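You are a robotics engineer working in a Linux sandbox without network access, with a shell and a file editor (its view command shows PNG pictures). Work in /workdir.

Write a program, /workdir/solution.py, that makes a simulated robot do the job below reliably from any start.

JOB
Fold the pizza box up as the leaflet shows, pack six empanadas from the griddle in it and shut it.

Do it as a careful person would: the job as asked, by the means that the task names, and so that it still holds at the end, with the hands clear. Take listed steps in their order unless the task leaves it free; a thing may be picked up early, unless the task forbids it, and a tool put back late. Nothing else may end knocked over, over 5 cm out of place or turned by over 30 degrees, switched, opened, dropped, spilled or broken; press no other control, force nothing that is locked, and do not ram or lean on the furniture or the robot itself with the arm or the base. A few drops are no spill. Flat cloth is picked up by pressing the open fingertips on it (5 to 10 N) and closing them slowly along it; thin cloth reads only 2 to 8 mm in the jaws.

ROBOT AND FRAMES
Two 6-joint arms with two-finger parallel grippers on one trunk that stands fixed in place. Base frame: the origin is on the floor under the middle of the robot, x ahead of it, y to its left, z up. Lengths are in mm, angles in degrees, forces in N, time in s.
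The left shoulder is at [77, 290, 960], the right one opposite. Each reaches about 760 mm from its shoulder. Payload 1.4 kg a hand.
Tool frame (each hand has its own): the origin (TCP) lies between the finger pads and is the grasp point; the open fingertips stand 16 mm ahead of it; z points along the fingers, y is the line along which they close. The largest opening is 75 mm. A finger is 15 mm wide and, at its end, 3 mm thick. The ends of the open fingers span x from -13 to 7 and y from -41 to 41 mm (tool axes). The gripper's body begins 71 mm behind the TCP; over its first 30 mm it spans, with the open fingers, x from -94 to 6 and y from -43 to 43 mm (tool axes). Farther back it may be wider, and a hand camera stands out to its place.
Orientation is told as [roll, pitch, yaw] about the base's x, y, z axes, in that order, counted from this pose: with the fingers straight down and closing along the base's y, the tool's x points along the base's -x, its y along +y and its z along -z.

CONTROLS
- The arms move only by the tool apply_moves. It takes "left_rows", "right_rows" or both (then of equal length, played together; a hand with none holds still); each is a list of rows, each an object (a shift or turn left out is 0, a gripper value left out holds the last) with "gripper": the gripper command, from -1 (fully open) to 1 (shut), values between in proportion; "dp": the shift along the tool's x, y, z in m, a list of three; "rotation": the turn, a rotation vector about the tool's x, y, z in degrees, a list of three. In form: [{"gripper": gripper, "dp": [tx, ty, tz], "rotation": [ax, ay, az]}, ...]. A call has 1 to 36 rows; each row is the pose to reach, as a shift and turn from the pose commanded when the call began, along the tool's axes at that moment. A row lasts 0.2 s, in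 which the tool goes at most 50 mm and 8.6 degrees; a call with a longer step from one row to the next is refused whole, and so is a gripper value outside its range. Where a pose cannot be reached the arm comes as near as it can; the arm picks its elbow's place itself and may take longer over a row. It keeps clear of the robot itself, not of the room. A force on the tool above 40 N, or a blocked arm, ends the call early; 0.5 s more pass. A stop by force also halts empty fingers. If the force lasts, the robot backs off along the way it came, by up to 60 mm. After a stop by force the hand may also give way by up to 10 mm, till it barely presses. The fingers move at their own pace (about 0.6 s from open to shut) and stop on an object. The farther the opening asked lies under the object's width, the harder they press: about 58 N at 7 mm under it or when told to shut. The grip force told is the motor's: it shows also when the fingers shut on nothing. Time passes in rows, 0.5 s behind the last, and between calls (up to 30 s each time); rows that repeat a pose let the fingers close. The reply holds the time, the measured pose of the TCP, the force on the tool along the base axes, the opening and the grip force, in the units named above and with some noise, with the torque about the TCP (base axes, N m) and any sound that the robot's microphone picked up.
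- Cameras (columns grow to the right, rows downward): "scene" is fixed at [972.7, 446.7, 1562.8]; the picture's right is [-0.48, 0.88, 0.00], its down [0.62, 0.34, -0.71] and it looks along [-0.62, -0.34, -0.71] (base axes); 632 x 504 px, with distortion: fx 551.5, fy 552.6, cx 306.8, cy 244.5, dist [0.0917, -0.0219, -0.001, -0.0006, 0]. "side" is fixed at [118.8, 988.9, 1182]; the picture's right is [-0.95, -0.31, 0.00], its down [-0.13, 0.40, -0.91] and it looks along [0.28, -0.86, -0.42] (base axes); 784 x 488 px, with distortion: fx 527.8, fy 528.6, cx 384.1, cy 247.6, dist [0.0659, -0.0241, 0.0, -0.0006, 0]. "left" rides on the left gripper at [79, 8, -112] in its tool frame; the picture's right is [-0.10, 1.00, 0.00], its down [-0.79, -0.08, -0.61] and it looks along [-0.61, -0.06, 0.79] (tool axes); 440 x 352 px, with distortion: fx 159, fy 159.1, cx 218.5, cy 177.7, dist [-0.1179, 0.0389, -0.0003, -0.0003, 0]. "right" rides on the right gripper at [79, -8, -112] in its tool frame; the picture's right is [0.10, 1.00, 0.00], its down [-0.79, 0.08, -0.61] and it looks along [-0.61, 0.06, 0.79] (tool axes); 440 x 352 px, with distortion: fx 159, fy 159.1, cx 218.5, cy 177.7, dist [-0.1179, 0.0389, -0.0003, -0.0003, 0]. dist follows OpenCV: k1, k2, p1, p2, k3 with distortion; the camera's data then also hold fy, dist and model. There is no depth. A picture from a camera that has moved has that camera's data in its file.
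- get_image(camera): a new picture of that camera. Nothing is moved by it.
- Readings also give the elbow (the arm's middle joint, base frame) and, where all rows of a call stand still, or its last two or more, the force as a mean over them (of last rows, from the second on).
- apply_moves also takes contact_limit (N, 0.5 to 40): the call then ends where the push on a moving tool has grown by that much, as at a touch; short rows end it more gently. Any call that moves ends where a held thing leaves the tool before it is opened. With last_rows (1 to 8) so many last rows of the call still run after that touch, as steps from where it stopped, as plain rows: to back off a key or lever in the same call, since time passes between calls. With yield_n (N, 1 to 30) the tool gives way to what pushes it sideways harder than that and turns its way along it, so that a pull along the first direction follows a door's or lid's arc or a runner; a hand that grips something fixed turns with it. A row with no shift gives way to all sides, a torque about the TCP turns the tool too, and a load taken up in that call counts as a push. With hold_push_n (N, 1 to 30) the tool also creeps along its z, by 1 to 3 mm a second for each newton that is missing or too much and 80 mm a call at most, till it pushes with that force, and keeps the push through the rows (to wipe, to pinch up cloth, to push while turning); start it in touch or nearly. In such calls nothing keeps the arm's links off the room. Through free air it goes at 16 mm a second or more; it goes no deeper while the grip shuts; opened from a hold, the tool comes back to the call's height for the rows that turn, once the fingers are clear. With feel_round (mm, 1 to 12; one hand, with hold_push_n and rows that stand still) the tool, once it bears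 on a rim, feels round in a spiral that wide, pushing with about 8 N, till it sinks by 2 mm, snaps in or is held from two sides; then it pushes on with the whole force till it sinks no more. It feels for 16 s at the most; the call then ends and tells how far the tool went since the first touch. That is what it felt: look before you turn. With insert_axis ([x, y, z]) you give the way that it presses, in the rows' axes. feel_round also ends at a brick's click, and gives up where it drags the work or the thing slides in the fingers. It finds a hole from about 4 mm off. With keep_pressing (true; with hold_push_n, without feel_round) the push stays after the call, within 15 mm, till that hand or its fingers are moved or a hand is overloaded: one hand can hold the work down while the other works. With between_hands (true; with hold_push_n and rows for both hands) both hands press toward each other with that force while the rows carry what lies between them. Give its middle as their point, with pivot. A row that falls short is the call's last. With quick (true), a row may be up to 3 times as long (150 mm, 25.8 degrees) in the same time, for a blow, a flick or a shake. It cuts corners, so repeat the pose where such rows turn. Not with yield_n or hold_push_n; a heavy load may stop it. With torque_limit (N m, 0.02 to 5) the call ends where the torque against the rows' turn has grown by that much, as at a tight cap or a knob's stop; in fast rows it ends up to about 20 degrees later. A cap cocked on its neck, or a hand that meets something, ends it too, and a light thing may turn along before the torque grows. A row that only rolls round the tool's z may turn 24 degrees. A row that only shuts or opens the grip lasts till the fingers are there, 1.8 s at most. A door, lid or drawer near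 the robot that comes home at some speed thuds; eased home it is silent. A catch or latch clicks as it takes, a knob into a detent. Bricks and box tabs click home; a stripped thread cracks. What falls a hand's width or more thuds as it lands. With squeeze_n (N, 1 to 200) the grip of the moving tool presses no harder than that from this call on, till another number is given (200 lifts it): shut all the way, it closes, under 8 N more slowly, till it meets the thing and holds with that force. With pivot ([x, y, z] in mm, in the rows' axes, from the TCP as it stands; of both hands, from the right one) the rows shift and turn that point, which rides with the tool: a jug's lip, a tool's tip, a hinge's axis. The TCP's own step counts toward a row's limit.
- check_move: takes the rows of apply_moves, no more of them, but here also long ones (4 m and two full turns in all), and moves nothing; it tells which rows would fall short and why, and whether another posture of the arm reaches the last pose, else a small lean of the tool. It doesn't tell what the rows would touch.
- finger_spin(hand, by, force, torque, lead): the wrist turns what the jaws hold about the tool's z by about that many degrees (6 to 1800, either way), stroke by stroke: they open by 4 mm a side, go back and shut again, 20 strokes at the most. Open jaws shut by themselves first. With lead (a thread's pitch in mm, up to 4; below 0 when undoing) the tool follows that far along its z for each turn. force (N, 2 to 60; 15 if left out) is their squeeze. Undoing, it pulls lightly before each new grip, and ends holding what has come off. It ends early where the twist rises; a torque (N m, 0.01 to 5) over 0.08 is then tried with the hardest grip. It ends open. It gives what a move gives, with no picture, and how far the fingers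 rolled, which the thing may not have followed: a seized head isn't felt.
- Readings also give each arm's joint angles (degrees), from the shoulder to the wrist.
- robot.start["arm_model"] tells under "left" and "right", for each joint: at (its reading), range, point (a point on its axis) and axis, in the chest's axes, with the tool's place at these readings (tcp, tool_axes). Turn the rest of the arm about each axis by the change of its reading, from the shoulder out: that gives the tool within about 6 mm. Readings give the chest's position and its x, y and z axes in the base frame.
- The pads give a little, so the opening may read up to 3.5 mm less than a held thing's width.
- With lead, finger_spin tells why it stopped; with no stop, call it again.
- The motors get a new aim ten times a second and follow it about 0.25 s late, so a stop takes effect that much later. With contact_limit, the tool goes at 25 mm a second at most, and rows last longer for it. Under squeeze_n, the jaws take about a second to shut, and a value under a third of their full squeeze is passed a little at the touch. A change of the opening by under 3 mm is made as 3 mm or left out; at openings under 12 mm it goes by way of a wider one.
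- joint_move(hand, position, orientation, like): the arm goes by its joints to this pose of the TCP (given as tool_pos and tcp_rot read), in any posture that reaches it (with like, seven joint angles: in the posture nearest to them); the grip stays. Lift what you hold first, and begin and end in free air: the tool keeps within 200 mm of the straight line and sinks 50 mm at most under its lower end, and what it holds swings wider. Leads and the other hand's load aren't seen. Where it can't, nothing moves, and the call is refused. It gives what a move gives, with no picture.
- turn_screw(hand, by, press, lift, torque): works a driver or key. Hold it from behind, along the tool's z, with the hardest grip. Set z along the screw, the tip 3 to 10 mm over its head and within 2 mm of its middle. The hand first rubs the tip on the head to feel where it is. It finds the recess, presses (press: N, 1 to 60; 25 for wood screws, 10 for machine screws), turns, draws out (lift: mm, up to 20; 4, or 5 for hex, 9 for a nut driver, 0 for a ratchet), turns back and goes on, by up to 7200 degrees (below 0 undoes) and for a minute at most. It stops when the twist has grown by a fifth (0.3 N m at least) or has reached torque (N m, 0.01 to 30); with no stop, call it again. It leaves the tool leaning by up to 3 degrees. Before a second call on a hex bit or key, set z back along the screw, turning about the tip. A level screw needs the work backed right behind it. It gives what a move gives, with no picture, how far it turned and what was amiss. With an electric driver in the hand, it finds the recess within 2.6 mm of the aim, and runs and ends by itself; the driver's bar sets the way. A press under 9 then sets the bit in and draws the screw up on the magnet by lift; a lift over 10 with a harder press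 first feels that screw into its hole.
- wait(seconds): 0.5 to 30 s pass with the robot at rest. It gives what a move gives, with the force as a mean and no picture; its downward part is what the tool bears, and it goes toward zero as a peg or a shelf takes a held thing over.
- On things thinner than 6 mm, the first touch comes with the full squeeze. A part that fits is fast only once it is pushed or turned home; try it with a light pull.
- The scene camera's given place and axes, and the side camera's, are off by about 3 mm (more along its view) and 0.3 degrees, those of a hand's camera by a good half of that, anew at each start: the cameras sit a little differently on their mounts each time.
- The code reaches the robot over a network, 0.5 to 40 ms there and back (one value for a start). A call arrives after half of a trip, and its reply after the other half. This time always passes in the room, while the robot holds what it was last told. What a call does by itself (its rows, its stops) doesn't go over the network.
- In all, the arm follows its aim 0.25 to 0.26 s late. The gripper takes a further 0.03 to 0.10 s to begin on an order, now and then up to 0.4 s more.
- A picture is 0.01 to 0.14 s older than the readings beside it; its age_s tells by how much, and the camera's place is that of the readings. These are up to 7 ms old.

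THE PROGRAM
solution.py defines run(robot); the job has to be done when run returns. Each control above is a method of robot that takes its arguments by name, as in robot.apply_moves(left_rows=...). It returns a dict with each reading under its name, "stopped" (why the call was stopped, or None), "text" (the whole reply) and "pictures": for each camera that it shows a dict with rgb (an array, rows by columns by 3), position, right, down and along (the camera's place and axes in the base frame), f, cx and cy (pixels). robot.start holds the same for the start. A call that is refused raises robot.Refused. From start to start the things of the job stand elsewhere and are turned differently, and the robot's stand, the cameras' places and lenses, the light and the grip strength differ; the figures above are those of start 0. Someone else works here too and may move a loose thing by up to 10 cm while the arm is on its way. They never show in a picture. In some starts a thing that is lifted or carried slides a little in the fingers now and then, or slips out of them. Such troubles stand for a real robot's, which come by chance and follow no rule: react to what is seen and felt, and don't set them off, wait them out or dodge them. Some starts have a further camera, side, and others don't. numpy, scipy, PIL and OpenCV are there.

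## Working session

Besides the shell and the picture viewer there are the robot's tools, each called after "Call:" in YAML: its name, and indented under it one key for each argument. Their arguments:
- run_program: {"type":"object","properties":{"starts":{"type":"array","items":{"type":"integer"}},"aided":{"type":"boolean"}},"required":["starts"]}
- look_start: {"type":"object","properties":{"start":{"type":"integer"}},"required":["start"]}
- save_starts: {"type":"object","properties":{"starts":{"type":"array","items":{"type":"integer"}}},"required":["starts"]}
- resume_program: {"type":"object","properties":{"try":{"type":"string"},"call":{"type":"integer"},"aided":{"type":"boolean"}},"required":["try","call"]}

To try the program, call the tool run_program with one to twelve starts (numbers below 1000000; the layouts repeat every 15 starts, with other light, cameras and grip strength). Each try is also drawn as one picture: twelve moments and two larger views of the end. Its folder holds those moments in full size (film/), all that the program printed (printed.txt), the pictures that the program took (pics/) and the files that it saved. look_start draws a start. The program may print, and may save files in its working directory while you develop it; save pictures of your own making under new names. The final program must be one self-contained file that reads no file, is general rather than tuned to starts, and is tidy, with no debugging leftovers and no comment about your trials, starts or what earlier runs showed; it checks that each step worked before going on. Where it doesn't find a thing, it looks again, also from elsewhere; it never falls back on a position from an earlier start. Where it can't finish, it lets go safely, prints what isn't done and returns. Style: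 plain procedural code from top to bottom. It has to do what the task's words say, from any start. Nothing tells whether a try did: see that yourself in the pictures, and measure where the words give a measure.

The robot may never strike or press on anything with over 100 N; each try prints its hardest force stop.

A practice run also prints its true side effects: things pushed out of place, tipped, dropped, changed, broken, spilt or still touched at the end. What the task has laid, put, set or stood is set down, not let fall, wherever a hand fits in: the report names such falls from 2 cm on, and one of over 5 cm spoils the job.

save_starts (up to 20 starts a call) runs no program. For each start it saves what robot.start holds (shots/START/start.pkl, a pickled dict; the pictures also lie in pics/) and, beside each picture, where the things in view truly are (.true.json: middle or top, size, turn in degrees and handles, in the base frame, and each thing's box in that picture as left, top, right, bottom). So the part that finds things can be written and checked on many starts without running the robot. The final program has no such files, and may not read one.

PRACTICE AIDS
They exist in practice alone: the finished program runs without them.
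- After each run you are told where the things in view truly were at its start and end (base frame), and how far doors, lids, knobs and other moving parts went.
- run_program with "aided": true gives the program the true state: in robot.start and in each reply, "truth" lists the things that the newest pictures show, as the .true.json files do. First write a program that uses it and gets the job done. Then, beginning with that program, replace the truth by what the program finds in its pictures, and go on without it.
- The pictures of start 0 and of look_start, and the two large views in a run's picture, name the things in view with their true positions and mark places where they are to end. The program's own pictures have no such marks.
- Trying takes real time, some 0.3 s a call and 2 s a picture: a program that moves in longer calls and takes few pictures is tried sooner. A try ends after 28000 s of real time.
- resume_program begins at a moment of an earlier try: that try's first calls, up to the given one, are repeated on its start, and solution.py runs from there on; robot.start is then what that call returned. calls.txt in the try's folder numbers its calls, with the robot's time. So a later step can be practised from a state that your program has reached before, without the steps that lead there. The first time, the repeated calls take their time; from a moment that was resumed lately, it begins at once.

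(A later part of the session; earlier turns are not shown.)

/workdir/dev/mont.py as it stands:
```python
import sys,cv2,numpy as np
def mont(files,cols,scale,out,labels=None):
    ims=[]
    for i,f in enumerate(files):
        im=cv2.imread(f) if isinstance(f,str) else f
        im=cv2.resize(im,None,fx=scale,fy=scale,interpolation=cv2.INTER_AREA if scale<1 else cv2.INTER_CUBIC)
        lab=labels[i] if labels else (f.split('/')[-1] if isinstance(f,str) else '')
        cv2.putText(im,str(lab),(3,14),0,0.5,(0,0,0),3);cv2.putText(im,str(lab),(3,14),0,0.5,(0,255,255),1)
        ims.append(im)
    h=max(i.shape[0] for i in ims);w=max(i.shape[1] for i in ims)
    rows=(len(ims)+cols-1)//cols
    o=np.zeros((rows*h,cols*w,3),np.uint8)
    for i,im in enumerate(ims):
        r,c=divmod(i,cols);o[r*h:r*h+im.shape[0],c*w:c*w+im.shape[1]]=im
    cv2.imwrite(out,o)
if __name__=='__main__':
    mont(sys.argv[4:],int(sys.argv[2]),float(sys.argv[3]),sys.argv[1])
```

View /workdir/dev/out/a.png

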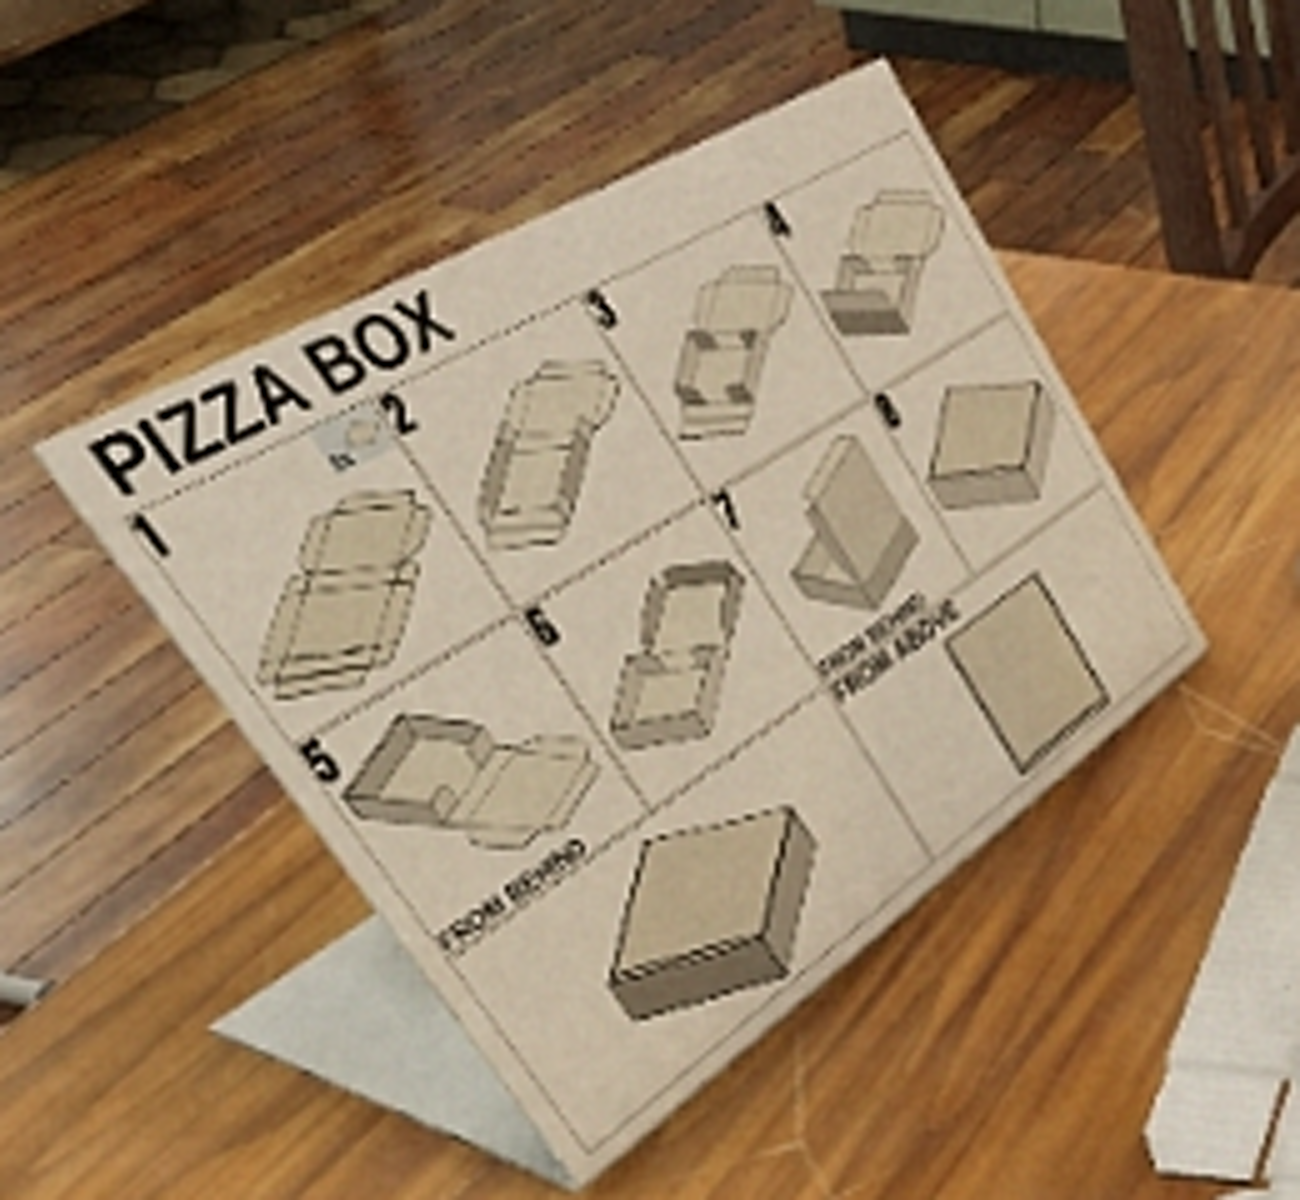

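View /workdir/dev/out/b.png

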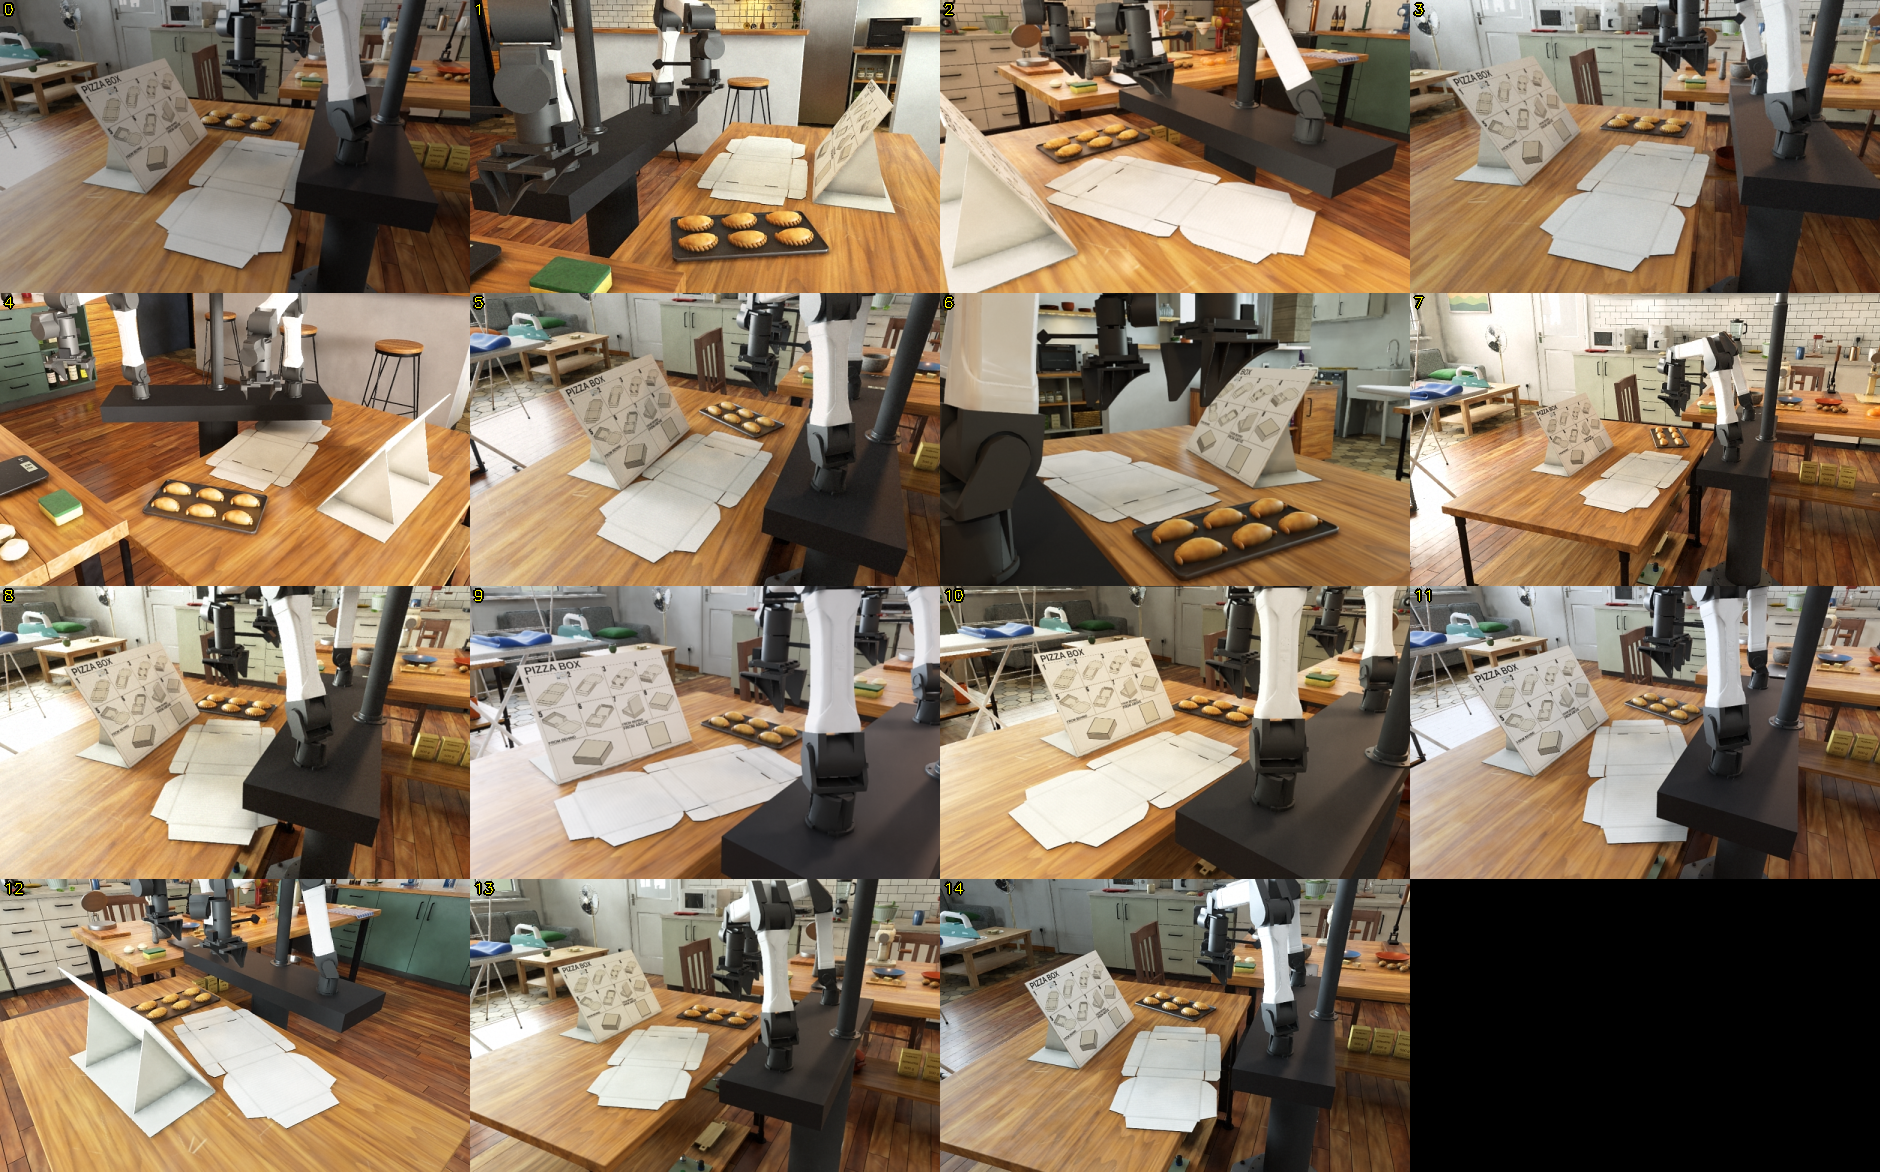

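```bash
cd /workdir; cat > solution.py <<'E'
import numpy as np, os, sys, time
from scipy.spatial.transform import Rotation as Rot
R0=np.diag([-1.,1,-1])
def rpy2R(r): return Rot.from_euler('xyz',r,degrees=True).as_matrix()@R0
def R2rpy(R): return Rot.from_matrix(R@R0.T).as_euler('xyz',degrees=True)
cmd={}
def go(robot,h,p,rpy,g=None,step=30,**kw):
    p0,Ra=cmd[h]; p=np.array(p,float); Rb=rpy2R(rpy)
    rv=Rot.from_matrix(Ra.T@Rb).as_rotvec(degrees=True); d=Ra.T@(p-p0)
    n=int(max(1,np.ceil(np.linalg.norm(d)/step),np.ceil(np.linalg.norm(rv)/7)))
    rows=[dict(dp=list(d*i/n/1000),rotation=list(rv*i/n)) for i in range(1,n+1)]
    if g is not None:
        for r in rows: r['gripper']=g
    r=robot.apply_moves(**{h+'_rows':rows},**kw)
    cmd[h]=(p,Rb)
    print('GO',h,p,rpy,'->',r[h+'_tool_pos'],r[h+'_tcp_rot'],r[h+'_wrist_force'],r['stopped'],r[h+'_joint angles'],list(r['pictures']))
    return r
def run(robot):
    s=robot.start
    print(os.getcwd(), os.listdir('.'), os.path.exists('/workdir/dev'))
    print([x for x in dir(robot) if not x.startswith('_')])
    for h in ('left','right'): cmd[h]=(np.array(s[h+'_tool_pos']),rpy2R(s[h+'_tcp_rot']))
    r=go(robot,'left',[330,130,1000],[0,0,0])
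    print(r['text']); print(r.keys())
    print(s.get('truth'))
    r=robot.get_image(camera='left'); print(r.keys()); print(r.get('text')); print(r.get('truth'))
    r=go(robot,'left',[400,200,980],[0,-10,0])
    r=robot.get_image(camera='left')
    r=go(robot,'left',[480,230,960],[0,-50,0])
    r=robot.get_image(camera='left')
    r=go(robot,'left',[580,280,960],[0,-70,0])
    r=robot.get_image(camera='left')
    r=go(robot,'left',[580,140,960],[0,-70,0])
    r=robot.get_image(camera='left')
    r=go(robot,'left',[400,200,980],[0,0,0],g=1)
    r=robot.get_image(camera='left')
    r=robot.get_image(camera='side')
    r=robot.get_image(camera='scene')
    print(robot.check_move(left_rows=[dict(dp=[-0.5,0,0])]))
    print(robot.wait(seconds=1))
E
```

```text
(no output)
```

Call:
run_program:
  starts: [6]
  aided: true

```text
start 6: the program ran to its end; ended at 12 s after 16 calls; force stops 0; side effects: none; picture: runs/002_start6/film.png
truly, at the start (base frame, mm): pizza box middle [408.0, 156.0, 741.0], turned 8.0 degrees; empanada middle [358.0, -203.0, 757.0], turned -6.0 degrees; pizza box inside top [408.0, 158.0, 743.0], turned 8.0 degrees; empanada middle [460.0, -205.0, 757.0], turned 5.0 degrees; empanada middle [359.0, -125.0, 757.0], turned 3.0 degrees; empanada middle [563.0, -207.0, 757.0], turned -3.0 degrees; empanada middle [462.0, -127.0, 757.0], turned -4.0 degrees; empanada middle [565.0, -129.0, 757.0], turned 4.0 degrees; pizza box left side middle [283.0, 138.0, 741.0], turned to 0.0 degrees (shut 90.0, open 0.0); pizza box left front ear middle [301.0, 12.0, 741.0], turned to -0.0 degrees (shut 90.0, open 0.0); pizza box front wall middle [427.0, 30.0, 741.0], turned to -0.0 degrees (shut 90.0, open 0.0); pizza box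 wall top middle [431.0, 2.0, 741.0], turned to -0.0 degrees (shut 90.0, open 0.0); pizza box inner wall middle [435.0, -27.0, 741.0], turned to 0.0 degrees (shut 90.0, open 0.0); pizza box left back ear middle [265.0, 263.0, 741.0], turned to 0.0 degrees (shut 90.0, open 0.0); pizza box back wall middle [390.0, 282.0, 741.0], turned to -0.0 degrees (shut 90.0, open 0.0); griddle middle [461.0, -168.0, 745.0], turned -91.0 degrees
truly, at the end (base frame, mm): pizza box middle [408.0, 156.0, 741.0], turned 8.0 degrees; empanada middle [358.0, -203.0, 757.0], turned -6.0 degrees; pizza box inside top [408.0, 158.0, 743.0], turned 8.0 degrees; empanada middle [460.0, -205.0, 757.0], turned 5.0 degrees; empanada middle [359.0, -125.0, 757.0], turned 3.0 degrees; empanada middle [563.0, -207.0, 757.0], turned -3.0 degrees; empanada middle [462.0, -127.0, 757.0], turned -4.0 degrees; empanada middle [565.0, -129.0, 757.0], turned 4.0 degrees; pizza box back wall middle [390.0, 282.0, 741.0], turned to -0.0 degrees (shut 90.0, open 0.0); pizza box left side middle [283.0, 138.0, 741.0], turned to 0.0 degrees (shut 90.0, open 0.0); pizza box right side middle [534.0, 174.0, 741.0], turned to 0.0 degrees (shut 90.0, open 0.0); pizza box left back ear middle [265.0, 263.0, 741.0], turned to 0.0 degrees (shut 90.0, open 0.0); pizza box right back ear middle [516.0, 300.0, 741.0], turned to 0.0 degrees (shut 90.0, open 0.0); pizza box front wall middle [427.0, 30.0, 741.0], turned to -0.0 degrees (shut 90.0, open 0.0); griddle middle [461.0, -168.0, 745.0], turned -91.0 degrees; pizza box wall top middle [431.0, 2.0, 741.0], turned to -0.0 degrees (shut 90.0, open 0.0)
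truly, parts that move: pizza box left side turns from 90 (shut) to 0 (open) degrees: 0 at the start, 0 to 0 on the way, 0 at the end; pizza box left front ear turns from 90 (shut) to 0 (open) degrees: -0 at the start, -0 to -0 on the way, -0 at the end; pizza box front wall turns from 90 (shut) to 0 (open) degrees: -0 at the start, -0 to -0 on the way, -0 at the end; pizza box wall top turns from 90 (shut) to 0 (open) degrees: -0 at the start, -0 to -0 on the way, -0 at the end; pizza box inner wall turns from 90 (shut) to 0 (open) degrees: 0 at the start, 0 to 0 on the way, 0 at the end; pizza box left back ear turns from 90 (shut) to 0 (open) degrees: 0 at the start, 0 to 0 on the way, 0 at the end; pizza box back wall turns from 90 (shut) to 0 (open) degrees: -0 at the start, -0 to -0 on the way, -0 at the end; pizza box right side turns from 90 (shut) to 0 (open) degrees: 0 at the start, 0 to 0 on the way, 0 at the end
0, 203.0, 3.0], 'yaw': 8.0, 'tilt': 0, 'foot_top_z': [740.0, 743.0]}, {'name': 'empanada', 'centre': [358.0, -203.0, 757.0], 'size': [83.0, 43.0, 27.0], 'yaw': -6.0, 'tilt': 0, 'foot_top_z': [744.0, 771.0]}, {'name': 'pizza box inside', 'top': [408.0, 158.0, 743.0], 'size': [176.0, 166.0], 'yaw': 8.0}, {'name': 'empanada', 'centre': [460.0, -205.0, 757.0], 'size': [83.0, 43.0, 27.0], 'yaw': 5.0, 'tilt': 0, 'foot_top_z': [744.0, 771.0]}, {'name': 'empanada', 'centre': [359.0, -125.0, 757.0], 'size': [83.0, 43.0, 27.0], 'yaw': 3.0, 'tilt': 0, 'foot_top_z': [744.0, 771.0]}, {'name': 'empanada', 'centre': [563.0, -207.0, 757.0], 'size': [83.0, 43.0, 27.0], 'yaw': -3.0, 'tilt': 0, 'foot_top_z': [744.0, 771.0]}, {'name': 'empanada', 'centre': [462.0, -127.0, 757.0], 'size': [83.0, 43.0, 27.0], 'yaw': -4.0, 'tilt': 0, 'foot_top_z': [744.0, 771.0]}, {'name':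 'empanada', 'centre': [565.0, -129.0, 757.0], 'size': [83.0, 43.0, 27.0], 'yaw': 4.0, 'tilt': 0, 'foot_top_z': [744.0, 771.0]}, {'name': 'pizza box back wall', 'centre': [390.0, 282.0, 741.0], 'moves': 'turns', 'axis': [0.99, 0.14, 0.0], 'pivot': [394.0, 257.0, 741.0], 'now': -0.0, 'shut_open': [90.0, 0.0]}, {'name': 'pizza box left side', 'centre': [283.0, 138.0, 741.0], 'moves': 'turns', 'axis': [-0.14, 0.99, 0.0], 'pivot': [308.0, 142.0, 741.0], 'now': 0.0, 'shut_open': [90.0, 0.0]}, {'name': 'pizza box right side', 'centre': [534.0, 174.0, 741.0], 'moves': 'turns', 'axis': [0.14, -0.99, 0.0], 'pivot': [509.0, 171.0, 741.0], 'now': 0.0, 'shut_open': [90.0, 0.0]}, {'name': 'pizza box left back ear', 'centre': [265.0, 263.0, 741.0], 'handles': [[272.0, 287.0, 741.0]], 'moves': 'turns', 'axis': [0.99, 0.14, 0.0], 'pivot': [268.0, 235.0, 741.0], 'now': 0.0, 'shut_open': [90.0, 0.0]}, {'name': 'pizza box right back ear', 'centre': [516.0, 300.0, 741.0], 'handles': [[509.0, 321.0, 741.0]], 'moves': 'turns', 'axis': [0.99, 0.14, 0.0], 'pivot': [521.0, 272.0, 741.0], 'now': 0.0, 'shut_open': [90.0, 0.0]}, {'name': 'pizza box front wall', 'centre': [427.0, 30.0, 741.0], 'moves': 'turns', 'axis': [-0.99, -0.14, 0.0], 'pivot': [423.0, 56.0, 741.0], 'now': -0.0, 'shut_open': [90.0, 0.0]}, {'name': 'griddle', 'centre': [461.0, -168.0, 745.0], 'size': [170.0, 320.0, 10.0], 'yaw': -91.0, 'tilt': 0, 'foot_top_z': [740.0, 750.0]}, {'name': 'pizza box wall top', 'centre': [431.0, 2.0, 741.0], 'moves': 'turns', 'axis': [-0.99, -0.14, 0.0], 'pivot': [430.0, 5.0, 741.0], 'now': -0.0, 'shut_open': [90.0, 0.0]}], 'pictures': {}}
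```

```bash
cd /workdir; ls runs/* runs/002_start6/*; cat runs/002_start6/calls.txt | cut -c1-200; cut -c1-700 runs/002_start6/printed.txt; python3 dev/mont.py dev/out/a.png 3 1.5 runs/002_start6/pics/*left.png
```

```text
runs/002_start6/calls.txt
runs/002_start6/film.png
runs/002_start6/printed.txt
runs/002_start6/solution.py

runs/002_start6:
calls.txt
film
film.png
pics
printed.txt
solution.py

runs/002_start6/film:
00_0s.png
01_0s.png
02_6s.png
03_6s.png
04_6s.png
05_6s.png
06_10s.png
07_10s.png
08_10s.png
09_10s.png
10_12s.png
11_12s.png

runs/002_start6/pics:
000_left.json
000_left.png
000_right.json
000_right.png
000_scene.json
000_scene.png
000_side.json
000_side.png
002_left.json
002_left.png
004_left.json
004_left.png
006_left.json
006_left.png
009_left.json
009_left.png
011_left.json
011_left.png
013_left.json
013_left.png
014_side.json
014_side.png
015_scene.json
015_scene.png
1 1.0 s apply_moves
2 1.0 s get_image
3 2.4 s apply_moves
4 2.4 s get_image
5 4.3 s apply_moves
6 4.3 s get_image
7 5.6 s apply_moves
8 5.7 s get_image
9 7.2 s apply_moves
10 7.2 s get_image
11 10.0 s apply_moves
12 10.0 s get_image
13 10.1 s get_image
14 10.1 s get_image
15 10.2 s check_move
16 11.7 s wait
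/workdir/runs/002_start6 ['.link', 'solution.py', 'printed.txt', 'pics'] True
['Refused', 'start']
GO left [ 330.  130. 1000.] [0, 0, 0] -> [327.8, 130.1, 996.7] [0.1, 0.5, -0.2] [-6.8, 2.6, -5.3] None [28.5, 19.1, 0.0, 78.5, 82.9, 89.9, 28.3] []
clock: 1.0
left_tool_pos: [327.8, 130.1, 996.7]
left_tcp_rot: [0.1, 0.5, -0.2]
left_wrist_force: [-6.8, 2.6, -5.3]
left_torque: [-0.02, -0.06, 0.06]
left_gripper_width: 75.0
left_grasp_force: 0.0
left_joint angles: [28.5, 19.1, 0.0, 78.5, 82.9, 89.9, 28.3]
left_elbow: [153.0, 249.0, 1210.0]
right_tool_pos: [321.8, -227.8, 993.7]
right_tcp_rot: [0.3, 0.0, 0.1]
right_wrist_force: [-1.1, 0.1, -0.9]
right_torque: [0.02, 0.02, 0.03]
right_gripper_width: 75.0
right_grasp_force: 0.0
right_joint angles: [13.2, 9.1, 0.0, 91.6, 79.2, 89.7, 13.1]
right_elbow: [120.1, -286.1, 1220.8]
left joints allow a turn about the tool's z of: [150.0, -90.0]
chest position: [-0.1, 0.1, 960.1]
chest axes: [[1.0, 0.0, 0.0], [0.0, 1.0, 0.0], [0.0, 0.0, 1.0]]
dict_keys(['stopped', 'text', 'clock', 'left_tool_pos', 'left_tcp_rot', 'left_wrist_force', 'left_torque', 'left_gripper_width', 'left_grasp_force', 'left_joint angles', 'left_elbow', 'right_tool_pos', 'right_tcp_rot', 'right_wrist_force', 'right_torque', 'right_gripper_width', 'right_grasp_force', 'right_joint angles', 'right_elbow', "left joints allow a turn about the tool's z of", 'chest position', 'chest axes', 'truth', 'pictures'])
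[{'name': 'pizza box', 'centre': [408.0, 156.0, 741.0], 'size': [203.0, 203.0, 3.0], 'yaw': 8.0, 'tilt': 0, 'foot_top_z': [740.0, 743.0]}, {'name': 'empanada', 'centre': [358.0, -203.0, 757.0], 'size': [83.0, 43.0, 27.0], 'yaw': -6.0, 'tilt': 0, 'foot_top_z': [744.0, 771.0]}, {'name': 'pizza box inside', 'top': [408.0, 158.0, 743.0], 'size': [176.0, 166.0], 'yaw': 8.0}, {'name': 'empanada', 'centre': [460.0, -205.0, 757.0], 'size': [83.0, 43.0, 27.0], 'yaw': 5.0, 'tilt': 0, 'foot_top_z': [744.0, 771.0]}, {'name': 'empanada', 'centre': [359.0, -125.0, 757.0], 'size': [83.0, 43.0, 27.0], 'yaw': 3.0, 'tilt': 0, 'foot_top_z': [744.0, 771.0]}, {'name': 'empanada', 'centre': [563.0, -207.0, 757.0]
dict_keys(['stopped', 'text', 'taken', 'truth', 'pictures'])
taken
[{'name': 'pizza box', 'centre': [408.0, 156.0, 741.0], 'size': [203.0, 203.0, 3.0], 'yaw': 8.0, 'tilt': 0, 'foot_top_z': [740.0, 743.0]}, {'name': 'empanada', 'centre': [358.0, -203.0, 757.0], 'size': [83.0, 43.0, 27.0], 'yaw': -6.0, 'tilt': 0, 'foot_top_z': [744.0, 771.0]}, {'name': 'pizza box inside', 'top': [408.0, 158.0, 743.0], 'size': [176.0, 166.0], 'yaw': 8.0}, {'name': 'empanada', 'centre': [460.0, -205.0, 757.0], 'size': [83.0, 43.0, 27.0], 'yaw': 5.0, 'tilt': 0, 'foot_top_z': [744.0, 771.0]}, {'name': 'empanada', 'centre': [359.0, -125.0, 757.0], 'size': [83.0, 43.0, 27.0], 'yaw': 3.0, 'tilt': 0, 'foot_top_z': [744.0, 771.0]}, {'name': 'empanada', 'centre': [563.0, -207.0, 757.0]
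GO left [400. 200. 980.] [0, -10, 0] -> [399.1, 197.7, 980.4] [-0.2, -10.0, 0.0] [3.6, -1.6, 2.6] None [16.1, 18.4, 0.0, 82.2, 69.7, 92.6, 15.8] []
GO left [480. 230. 960.] [0, -50, 0] -> [481.3, 225.4, 957.5] [0.0, -49.7, -0.3] [4.1, -0.8, 2.7] None [12.9, 3.2, 0.0, 118.2, 9.5, 99.5, 8.2] []
GO left [580. 280. 960.] [0, -70, 0] -> [575.6, 280.9, 955.6] [0.1, -69.4, 0.1] [0.7, -0.7, 1.2] None [3.0, 15.8, 0.0, 119.6, -24.8, 93.0, 1.1] []
GO left [580. 140. 960.] [0, -70, 0] -> [577.8, 143.3, 959.2] [0.2, -70.3, -0.3] [-4.2, 2.9, 0.6] None [22.6, 21.7, 0.0, 110.9, -21.4, 111.1, 7.9] []
GO left [400. 200. 980.] [0, 0, 0] -> [400.1, 200.6, 978.8] [0.0, -0.2, -0.1] [-4.3, 0.9, -2.8] None [14.5, 28.3, 0.0, 69.3, 82.2, 90.0, 14.4] []
{'stopped': None, 'text': 'left hand would fall short: row 1 (row 1: joint 4 at its end (1 is at the shoulder); short by 465.0 mm and 0.0 degrees; no clear posture reaches the last pose from here)', 'left hand would fall short': 'row 1 (row 1: joint 4 at its end (1 is at the shoulder); short by 465.0 mm and 0.0 degrees; no clear posture reaches the last pose from here)', 'truth': [{'name': 'pizza box', 'centre': [408.0, 156.0, 741.0], 'size': [203.0, 203.0, 3.0], 'yaw': 8.0, 'tilt': 0, 'foot_top_z': [740.0, 743.0]}, {'name': 'empanada', 'centre': [358.0, -203.0, 757.0], 'size': [83.0, 43.0, 27.0], 'yaw': -6.0, 'tilt': 0, 'foot_top_z': [744.0, 771.0]}, {'name': 'pizza box inside', 'top': [408
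{'stopped': None, 'text': 'clock: 11.7\nleft_tool_pos: [400.2, 200.6, 978.9]\nleft_tcp_rot: [0.0, -0.2, -0.1]\nleft_wrist_force: [-3.5, 0.6, -2.5]\nleft_mean force: [-3.68, 0.58, -1.54]\nleft_torque: [0.03, 0.0, 0.0]\nleft_gripper_width: 0.0\nleft_grasp_force: 44.3\nleft_joint angles: [14.5, 28.3, 0.0, 69.3, 82.2, 90.1, 14.4]\nleft_elbow: [200.9, 263.9, 1192.0]\nright_tool_pos: [321.8, -228.0, 993.7]\nright_tcp_rot: [0.3, 0.0, 0.0]\nright_wrist_force: [1.2, -0.2, 0.2]\nright_mean force: [-0.12, -0.06, -0.1]\nright_torque: [-0.02, -0.02, 0.0]\nright_gripper_width: 75.0\nright_grasp_force: 0.0\nright_joint angles: [13.1, 9.1, 0.0, 91.6, 79.2, 89.7, 13.1]\nright_elbow: [120.1, -286.1, 1220.8]\n
```

View /workdir/dev/out/a.png

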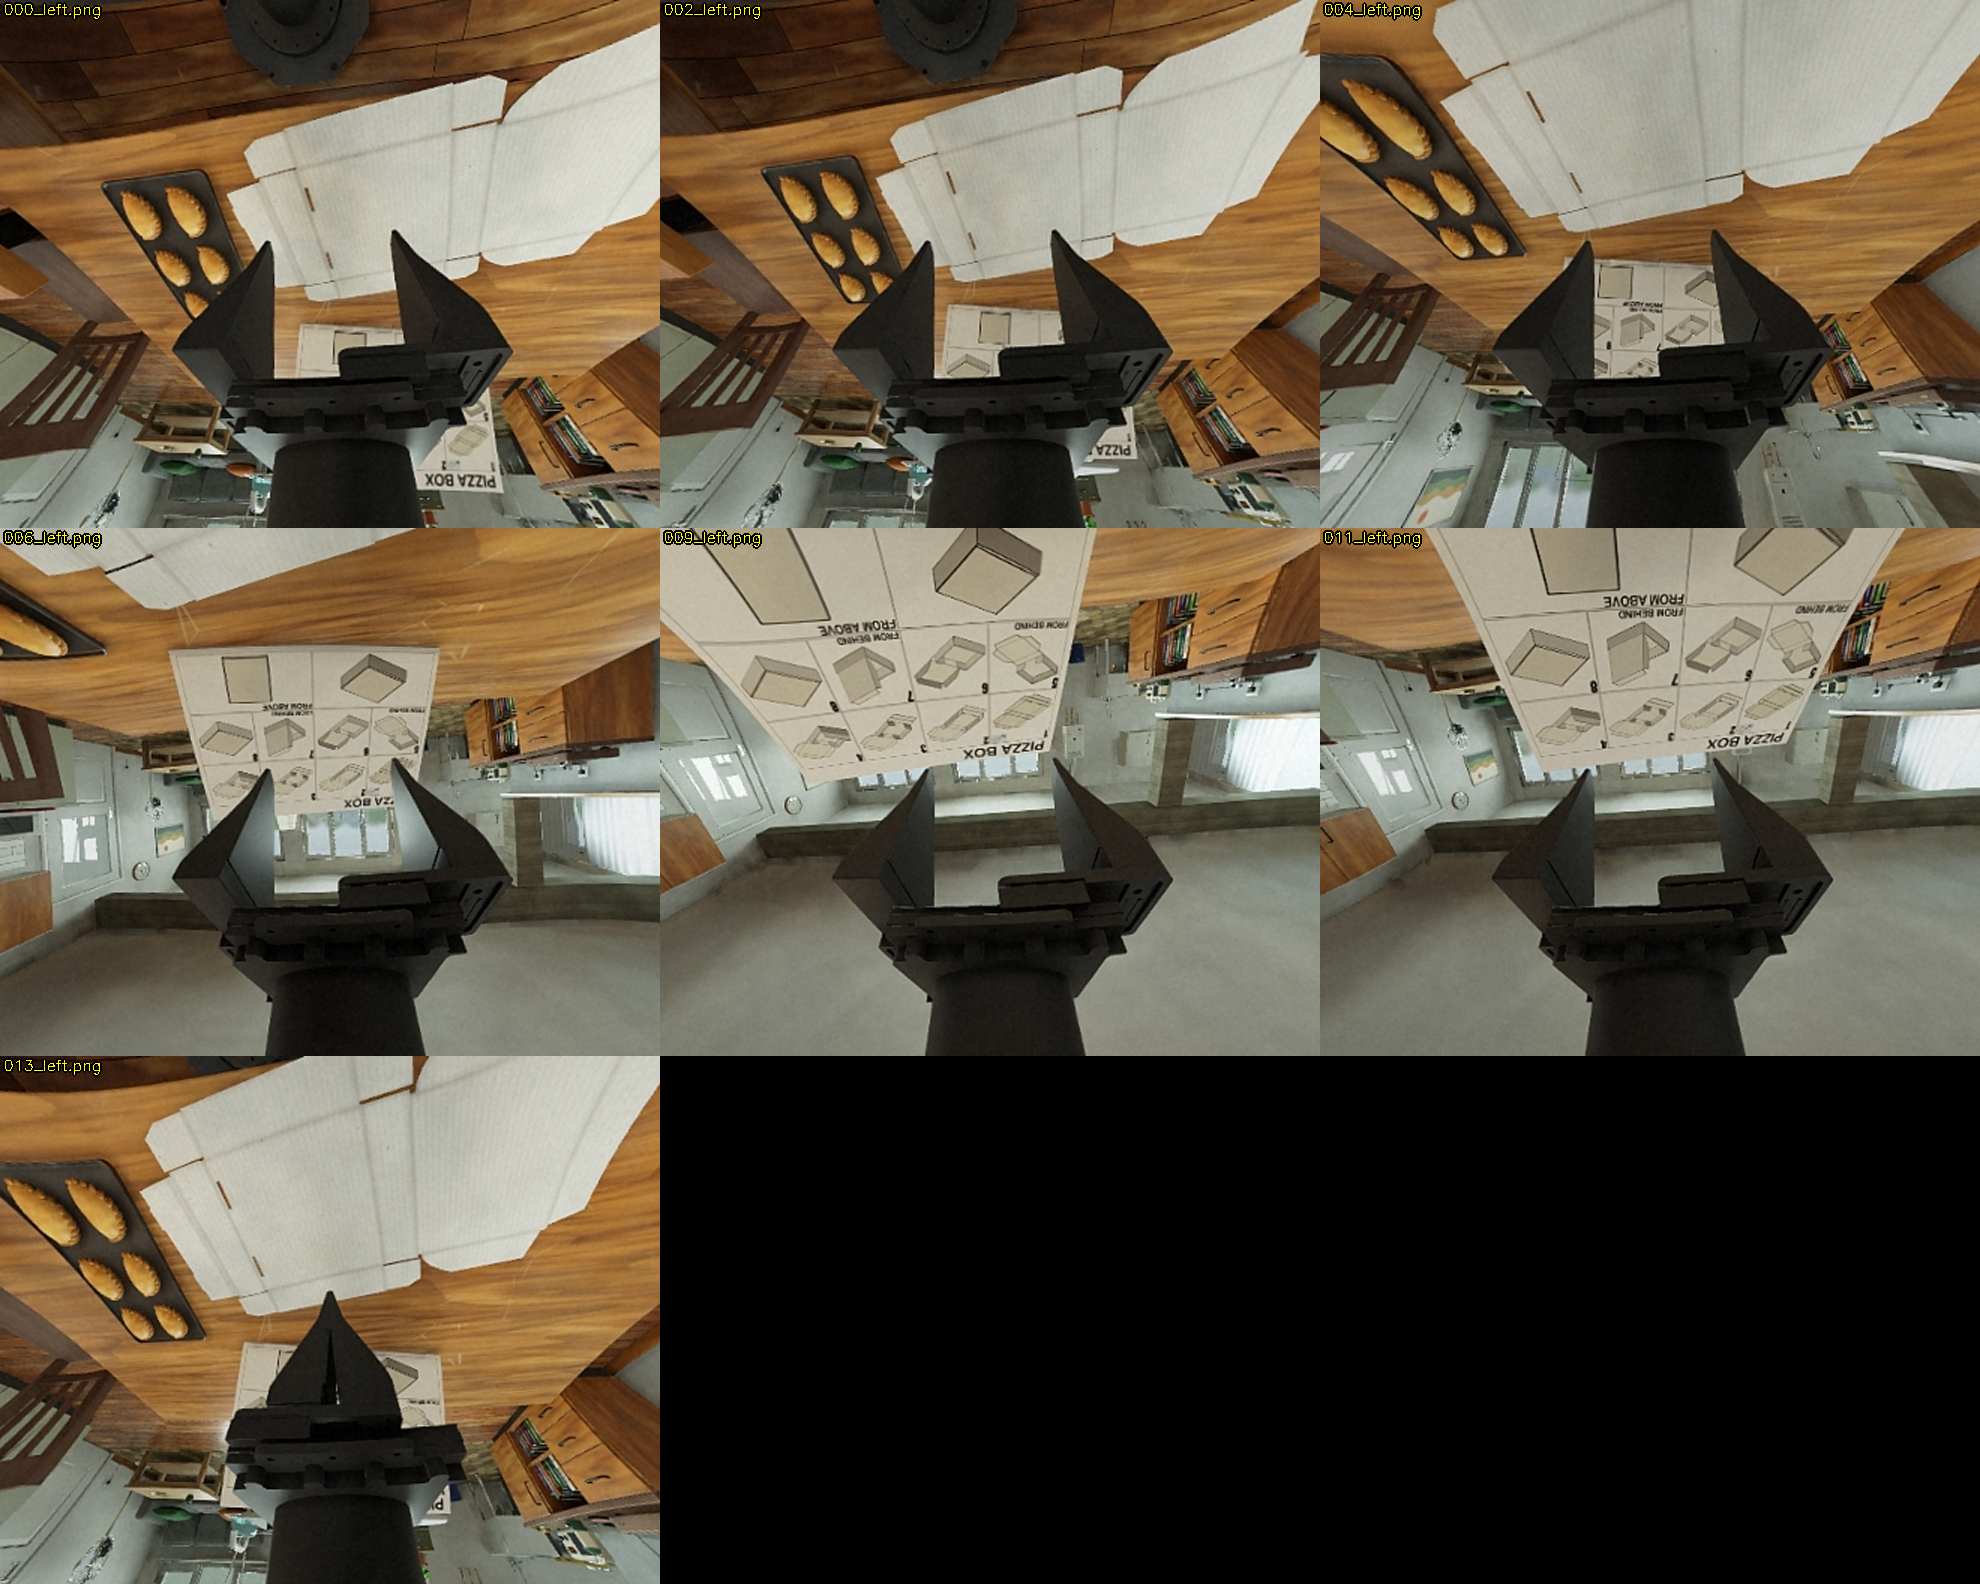

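```bash
cd /workdir; cat > dev/geo.py <<'E'
import json,pickle,numpy as np,cv2,collections
def project(cam,P):
    P=np.asarray(P,float); d=P-np.array(cam['position'])
    z=d@np.array(cam['along']); x=d@np.array(cam['right'])/z; y=d@np.array(cam['down'])/z
    k1,k2,p1,p2,k3=cam['dist']; r2=x*x+y*y; k=1+k1*r2+k2*r2*r2+k3*r2**3
    xd=x*k+2*p1*x*y+p2*(r2+2*x*x); yd=y*k+p1*(r2+2*y*y)+2*p2*x*y
    return np.stack([cam['f']*xd+cam['cx'],cam['fy']*yd+cam['cy']],-1)
def truth(i):
    seen={}
    for c in ['scene','side','left','right']:
        for t in json.load(open(f'/workdir/shots/{i}/pics/000_{c}.true.json'))['things']:
            seen[(t['name'],tuple(t.get('centre',t.get('top'))))]=t
    return list(seen.values())
def boxpose(T):
    b=[t for t in T if t['name']=='pizza box'][0]
    c=np.array(b['centre']); yaw=np.radians(b['yaw'])
    # refine
    angs=[]
    for t in T:
        if t['name'] in('pizza box front wall','pizza box wall top','pizza box inner wall'):
            d=c-np.array(t['centre']); angs.append((np.arctan2(d[1],d[0])-np.pi/2,np.hypot(d[0],d[1])**2))
        if t['name'] in('pizza box back wall','pizza box lid','pizza box lid flap'):
            d=np.array(t['centre'])-c; angs.append((np.arctan2(d[1],d[0])-np.pi/2,np.hypot(d[0],d[1])**2))
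    if angs:
        a=np.array(angs); yaw=np.average(a[:,0],weights=a[:,1])
    return c,yaw
if __name__=='__main__':
    acc=collections.defaultdict(list)
    ims=[]
    for i in range(15):
        T=truth(i); c,yaw=boxpose(T)
        R=np.array([[np.cos(yaw),-np.sin(yaw),0],[np.sin(yaw),np.cos(yaw),0],[0,0,1]])
        for t in T:
            if 'pivot' in t:
                acc[t['name']].append(np.r_[(np.array(t['centre'])-c)@R,(np.array(t['pivot'])-c)@R,np.array(t['axis'])@R,(np.array(t['handles'][0])-c)@R if 'handles' in t else [0,0,0]])
        d=pickle.load(open(f'/workdir/shots/{i}/start.pkl','rb'))
        for cn in ['scene','side']:
            cam=d['pictures'][cn]
            u,v=np.meshgrid(np.arange(-200,200,0.5),np.arange(450,-250,-0.5))
            P=c+np.stack([u,v,0*u+1.5],-1)@R.T
            px=project(cam,P).astype(np.float32)
            ims.append(cv2.remap(cam['rgb'][...,::-1],px[...,0],px[...,1],cv2.INTER_CUBIC))
    np.set_printoptions(precision=1,suppress=True,linewidth=200)
    for k,v in acc.items(): print(k,len(v),np.mean(v,0))
    np.save('/workdir/dev/out/rect.npy',np.array(ims))
    from mont import mont
    mont(ims,10,0.22,'/workdir/dev/out/a.png',list(range(30)))
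E
cd dev; python3 geo.py
```

```text
pizza box front wall 15 [   0.1 -127.3    0.     0.2 -101.5    0.    -1.     0.     0.     0.     0.     0. ]
pizza box wall top 13 [  -0.1 -156.2    0.    -0.1 -152.7    0.    -1.     0.     0.     0.     0.     0. ]
pizza box right side 4 [127.2  -0.5   0.  101.5  -0.    0.   -0.   -1.    0.    0.    0.    0. ]
pizza box inner wall 12 [  -0.  -184.6    0.     0.1 -159.3    0.    -1.     0.     0.     0.1 -201.7    0. ]
pizza box right front ear 6 [ 127.2 -127.4    0.   127.7  -98.2    0.    -1.    -0.     0.   122.6 -150.     0. ]
pizza box left front ear 14 [-126.9 -127.5    0.  -127.7  -98.1    0.    -1.     0.     0.  -116.7 -150.2    0. ]
pizza box left side 14 [-127.1    0.1    0.  -101.5    0.     0.     0.     1.     0.     0.     0.     0. ]
pizza box left back ear 7 [-126.9  126.6    0.  -127.6   98.3    0.     1.    -0.     0.  -116.5  148.8    0. ]
pizza box back wall 6 [ -0.  127.1   0.    0.2 101.5   0.    1.   -0.    0.    0.    0.    0. ]
pizza box left lid wing 1 [-117.2  252.8    0.   -97.1  249.5    0.    -0.     1.     0.  -132.   264.7    0. ]
```

View /workdir/dev/out/a.png

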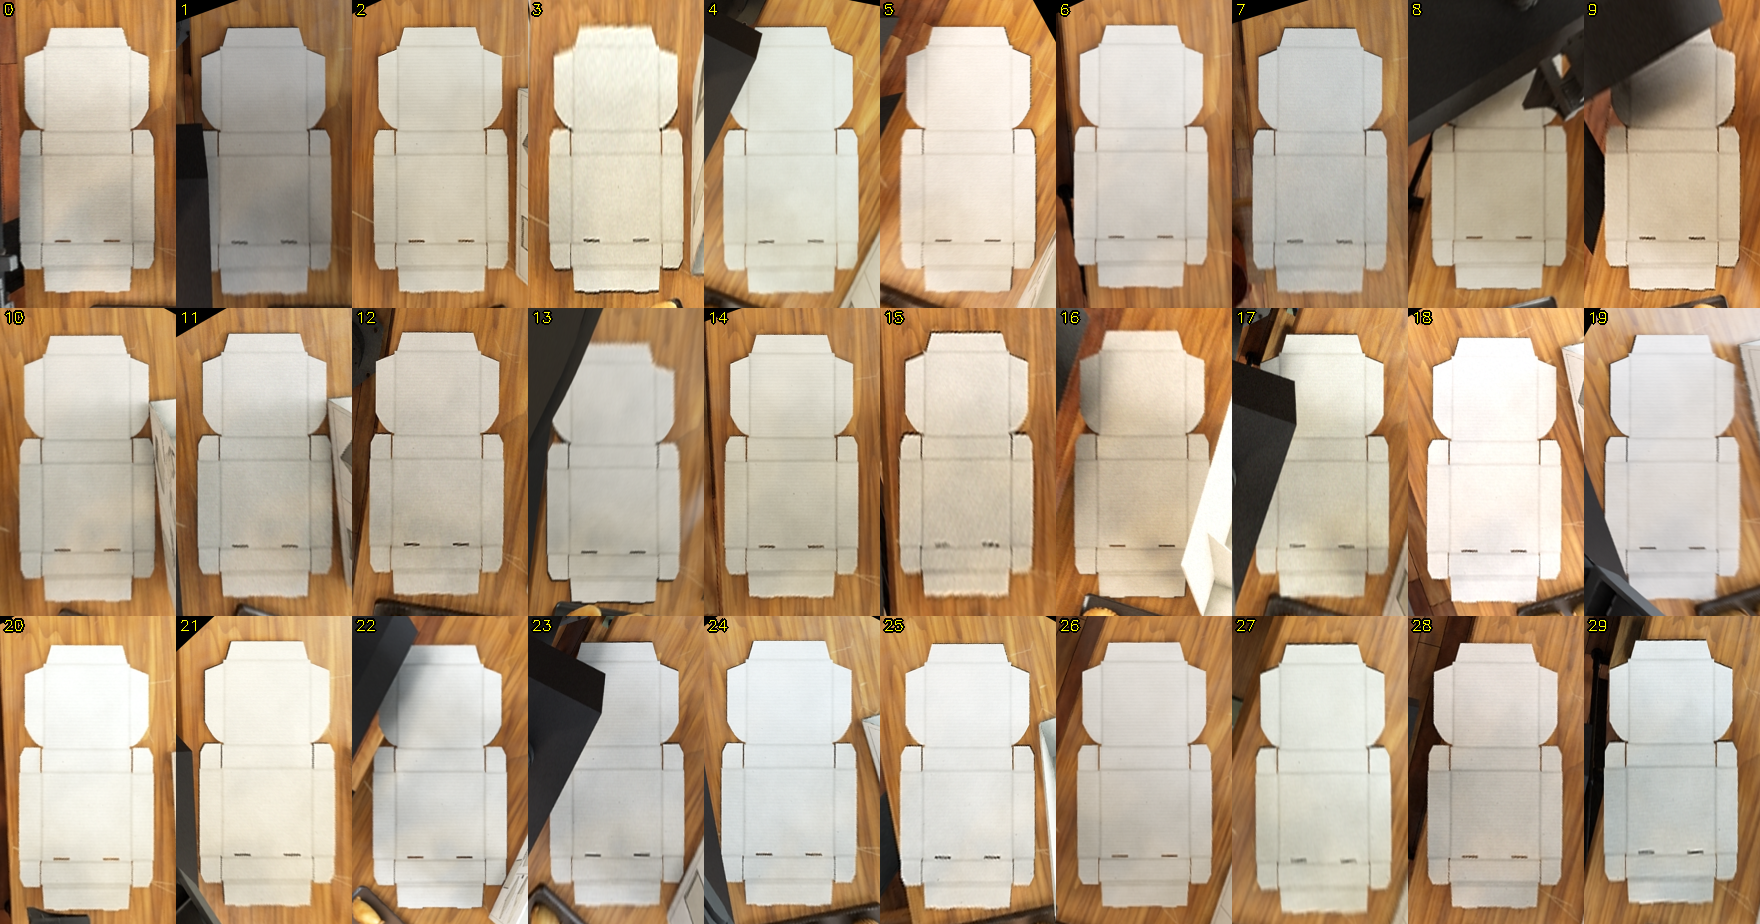

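```bash
cd /workdir/dev; python3 - <<'E'
import numpy as np,cv2
ims=np.load('out/rect.npy')
good=[0,2,5,6,7,10,12,14,18,20,21,24,25,26,27,28,29]
def feat(im):
    b=im[...,0].astype(np.float32); r=im[...,2].astype(np.float32)
    return cv2.GaussianBlur(np.clip((b/(r+1)-0.4)/0.4,0,1),(0,0),2)
ref=feat(ims[26]); mask=np.zeros(ref.shape,np.uint8); mask[100:1350,70:730]=1
out=[];Ws=[]
for k in good:
    W=np.eye(2,3,dtype=np.float32)
    cc,W=cv2.findTransformECC(ref,feat(ims[k]),W,cv2.MOTION_AFFINE,(3,60,1e-5),mask,15)
    Ws.append(np.vstack([W,[0,0,1]]))
Wm=np.mean(Ws,0)
for k,W in zip(good,Ws):
    W2=(W@np.linalg.inv(Wm))[:2]
    out.append(cv2.warpAffine(ims[k],W2,ims[k].shape[1::-1],flags=cv2.INTER_CUBIC|cv2.WARP_INVERSE_MAP).astype(float))
a=np.mean(out,0); a=np.clip((a-60)*1.4,0,255).astype(np.uint8)
cv2.imwrite('out/avg.png',a)
f=np.mean([feat(o) for o in out],0)
m=(f>0.5).astype(np.uint8)
cs,_=cv2.findContours(m,cv2.RETR_EXTERNAL,cv2.CHAIN_APPROX_NONE)
c=max(cs,key=cv2.contourArea); p=cv2.approxPolyDP(c,1.6,True)[:,0]
print([(float(x*0.5-200),float(450-y*0.5)) for x,y in p])
a=cv2.resize(a,None,fx=1.2,fy=1.2)
for u in range(-200,201,50):
    cv2.line(a,(int((u+200)*2.4),0),(int((u+200)*2.4),20),(255,0,0));cv2.putText(a,str(u),(int((u+200)*2.4),35),0,.5,(255,0,0))
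for v in range(-250,451,50):
    cv2.line(a,(0,int((450-v)*2.4)),(20,int((450-v)*2.4)),(255,0,0));cv2.putText(a,str(v),(22,int((450-v)*2.4)),0,.5,(255,0,0))
cv2.imwrite('out/a.png',a)
E
```

```text
[(-80.0, 389.5), (-82.5, 388.5), (-93.5, 350.5), (-100.0, 346.0), (-101.0, 340.5), (-103.5, 338.5), (-141.0, 323.5), (-142.5, 321.0), (-142.5, 206.5), (-135.0, 190.5), (-125.0, 175.0), (-114.5, 164.0), (-107.5, 159.0), (-102.5, 158.0), (-101.5, 156.0), (-104.5, 154.0), (-108.0, 157.5), (-141.0, 157.0), (-144.5, 154.0), (-153.0, 135.5), (-153.0, 103.0), (-155.0, 97.0), (-155.5, -97.5), (-153.5, -102.5), (-153.0, -141.0), (-145.0, -157.5), (-140.0, -161.0), (-109.5, -160.5), (-104.5, -156.0), (-102.0, -157.0), (-101.0, -159.5), (-99.0, -202.5), (-97.5, -209.0), (-94.5, -211.0), (-77.0, -211.0), (-70.0, -214.0), (-43.0, -213.5), (-37.5, -211.0), (19.0, -210.5), (35.0, -211.0), (40.5, -213.5), (66.0, -214.0), (77.0, -210.5), (92.5, -210.5), (95.0, -207.5), (96.0, -202.5), (99.0, -156.5), (101.5, -155.5), (106.5, -160.0), (138.5, -159.5), (141.5, -156.5), (150.0, -138.5), (150.0, -102.5), (152.0, -96.5), (152.0, 96.5), (150.0, 106.0), (150.5, 135.0), (141.5, 154.5), (139.5, 156.5), (107.0, 157.5), (105.5, 158.5), (123.5, 176.5), (131.0, 188.0), (140.0, 206.5), (140.0, 321.0), (137.5, 324.0), (103.5, 337.5), (99.0, 340.5), (97.5, 346.0), (91.0, 351.0), (82.5, 382.5), (79.0, 389.0)]
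```

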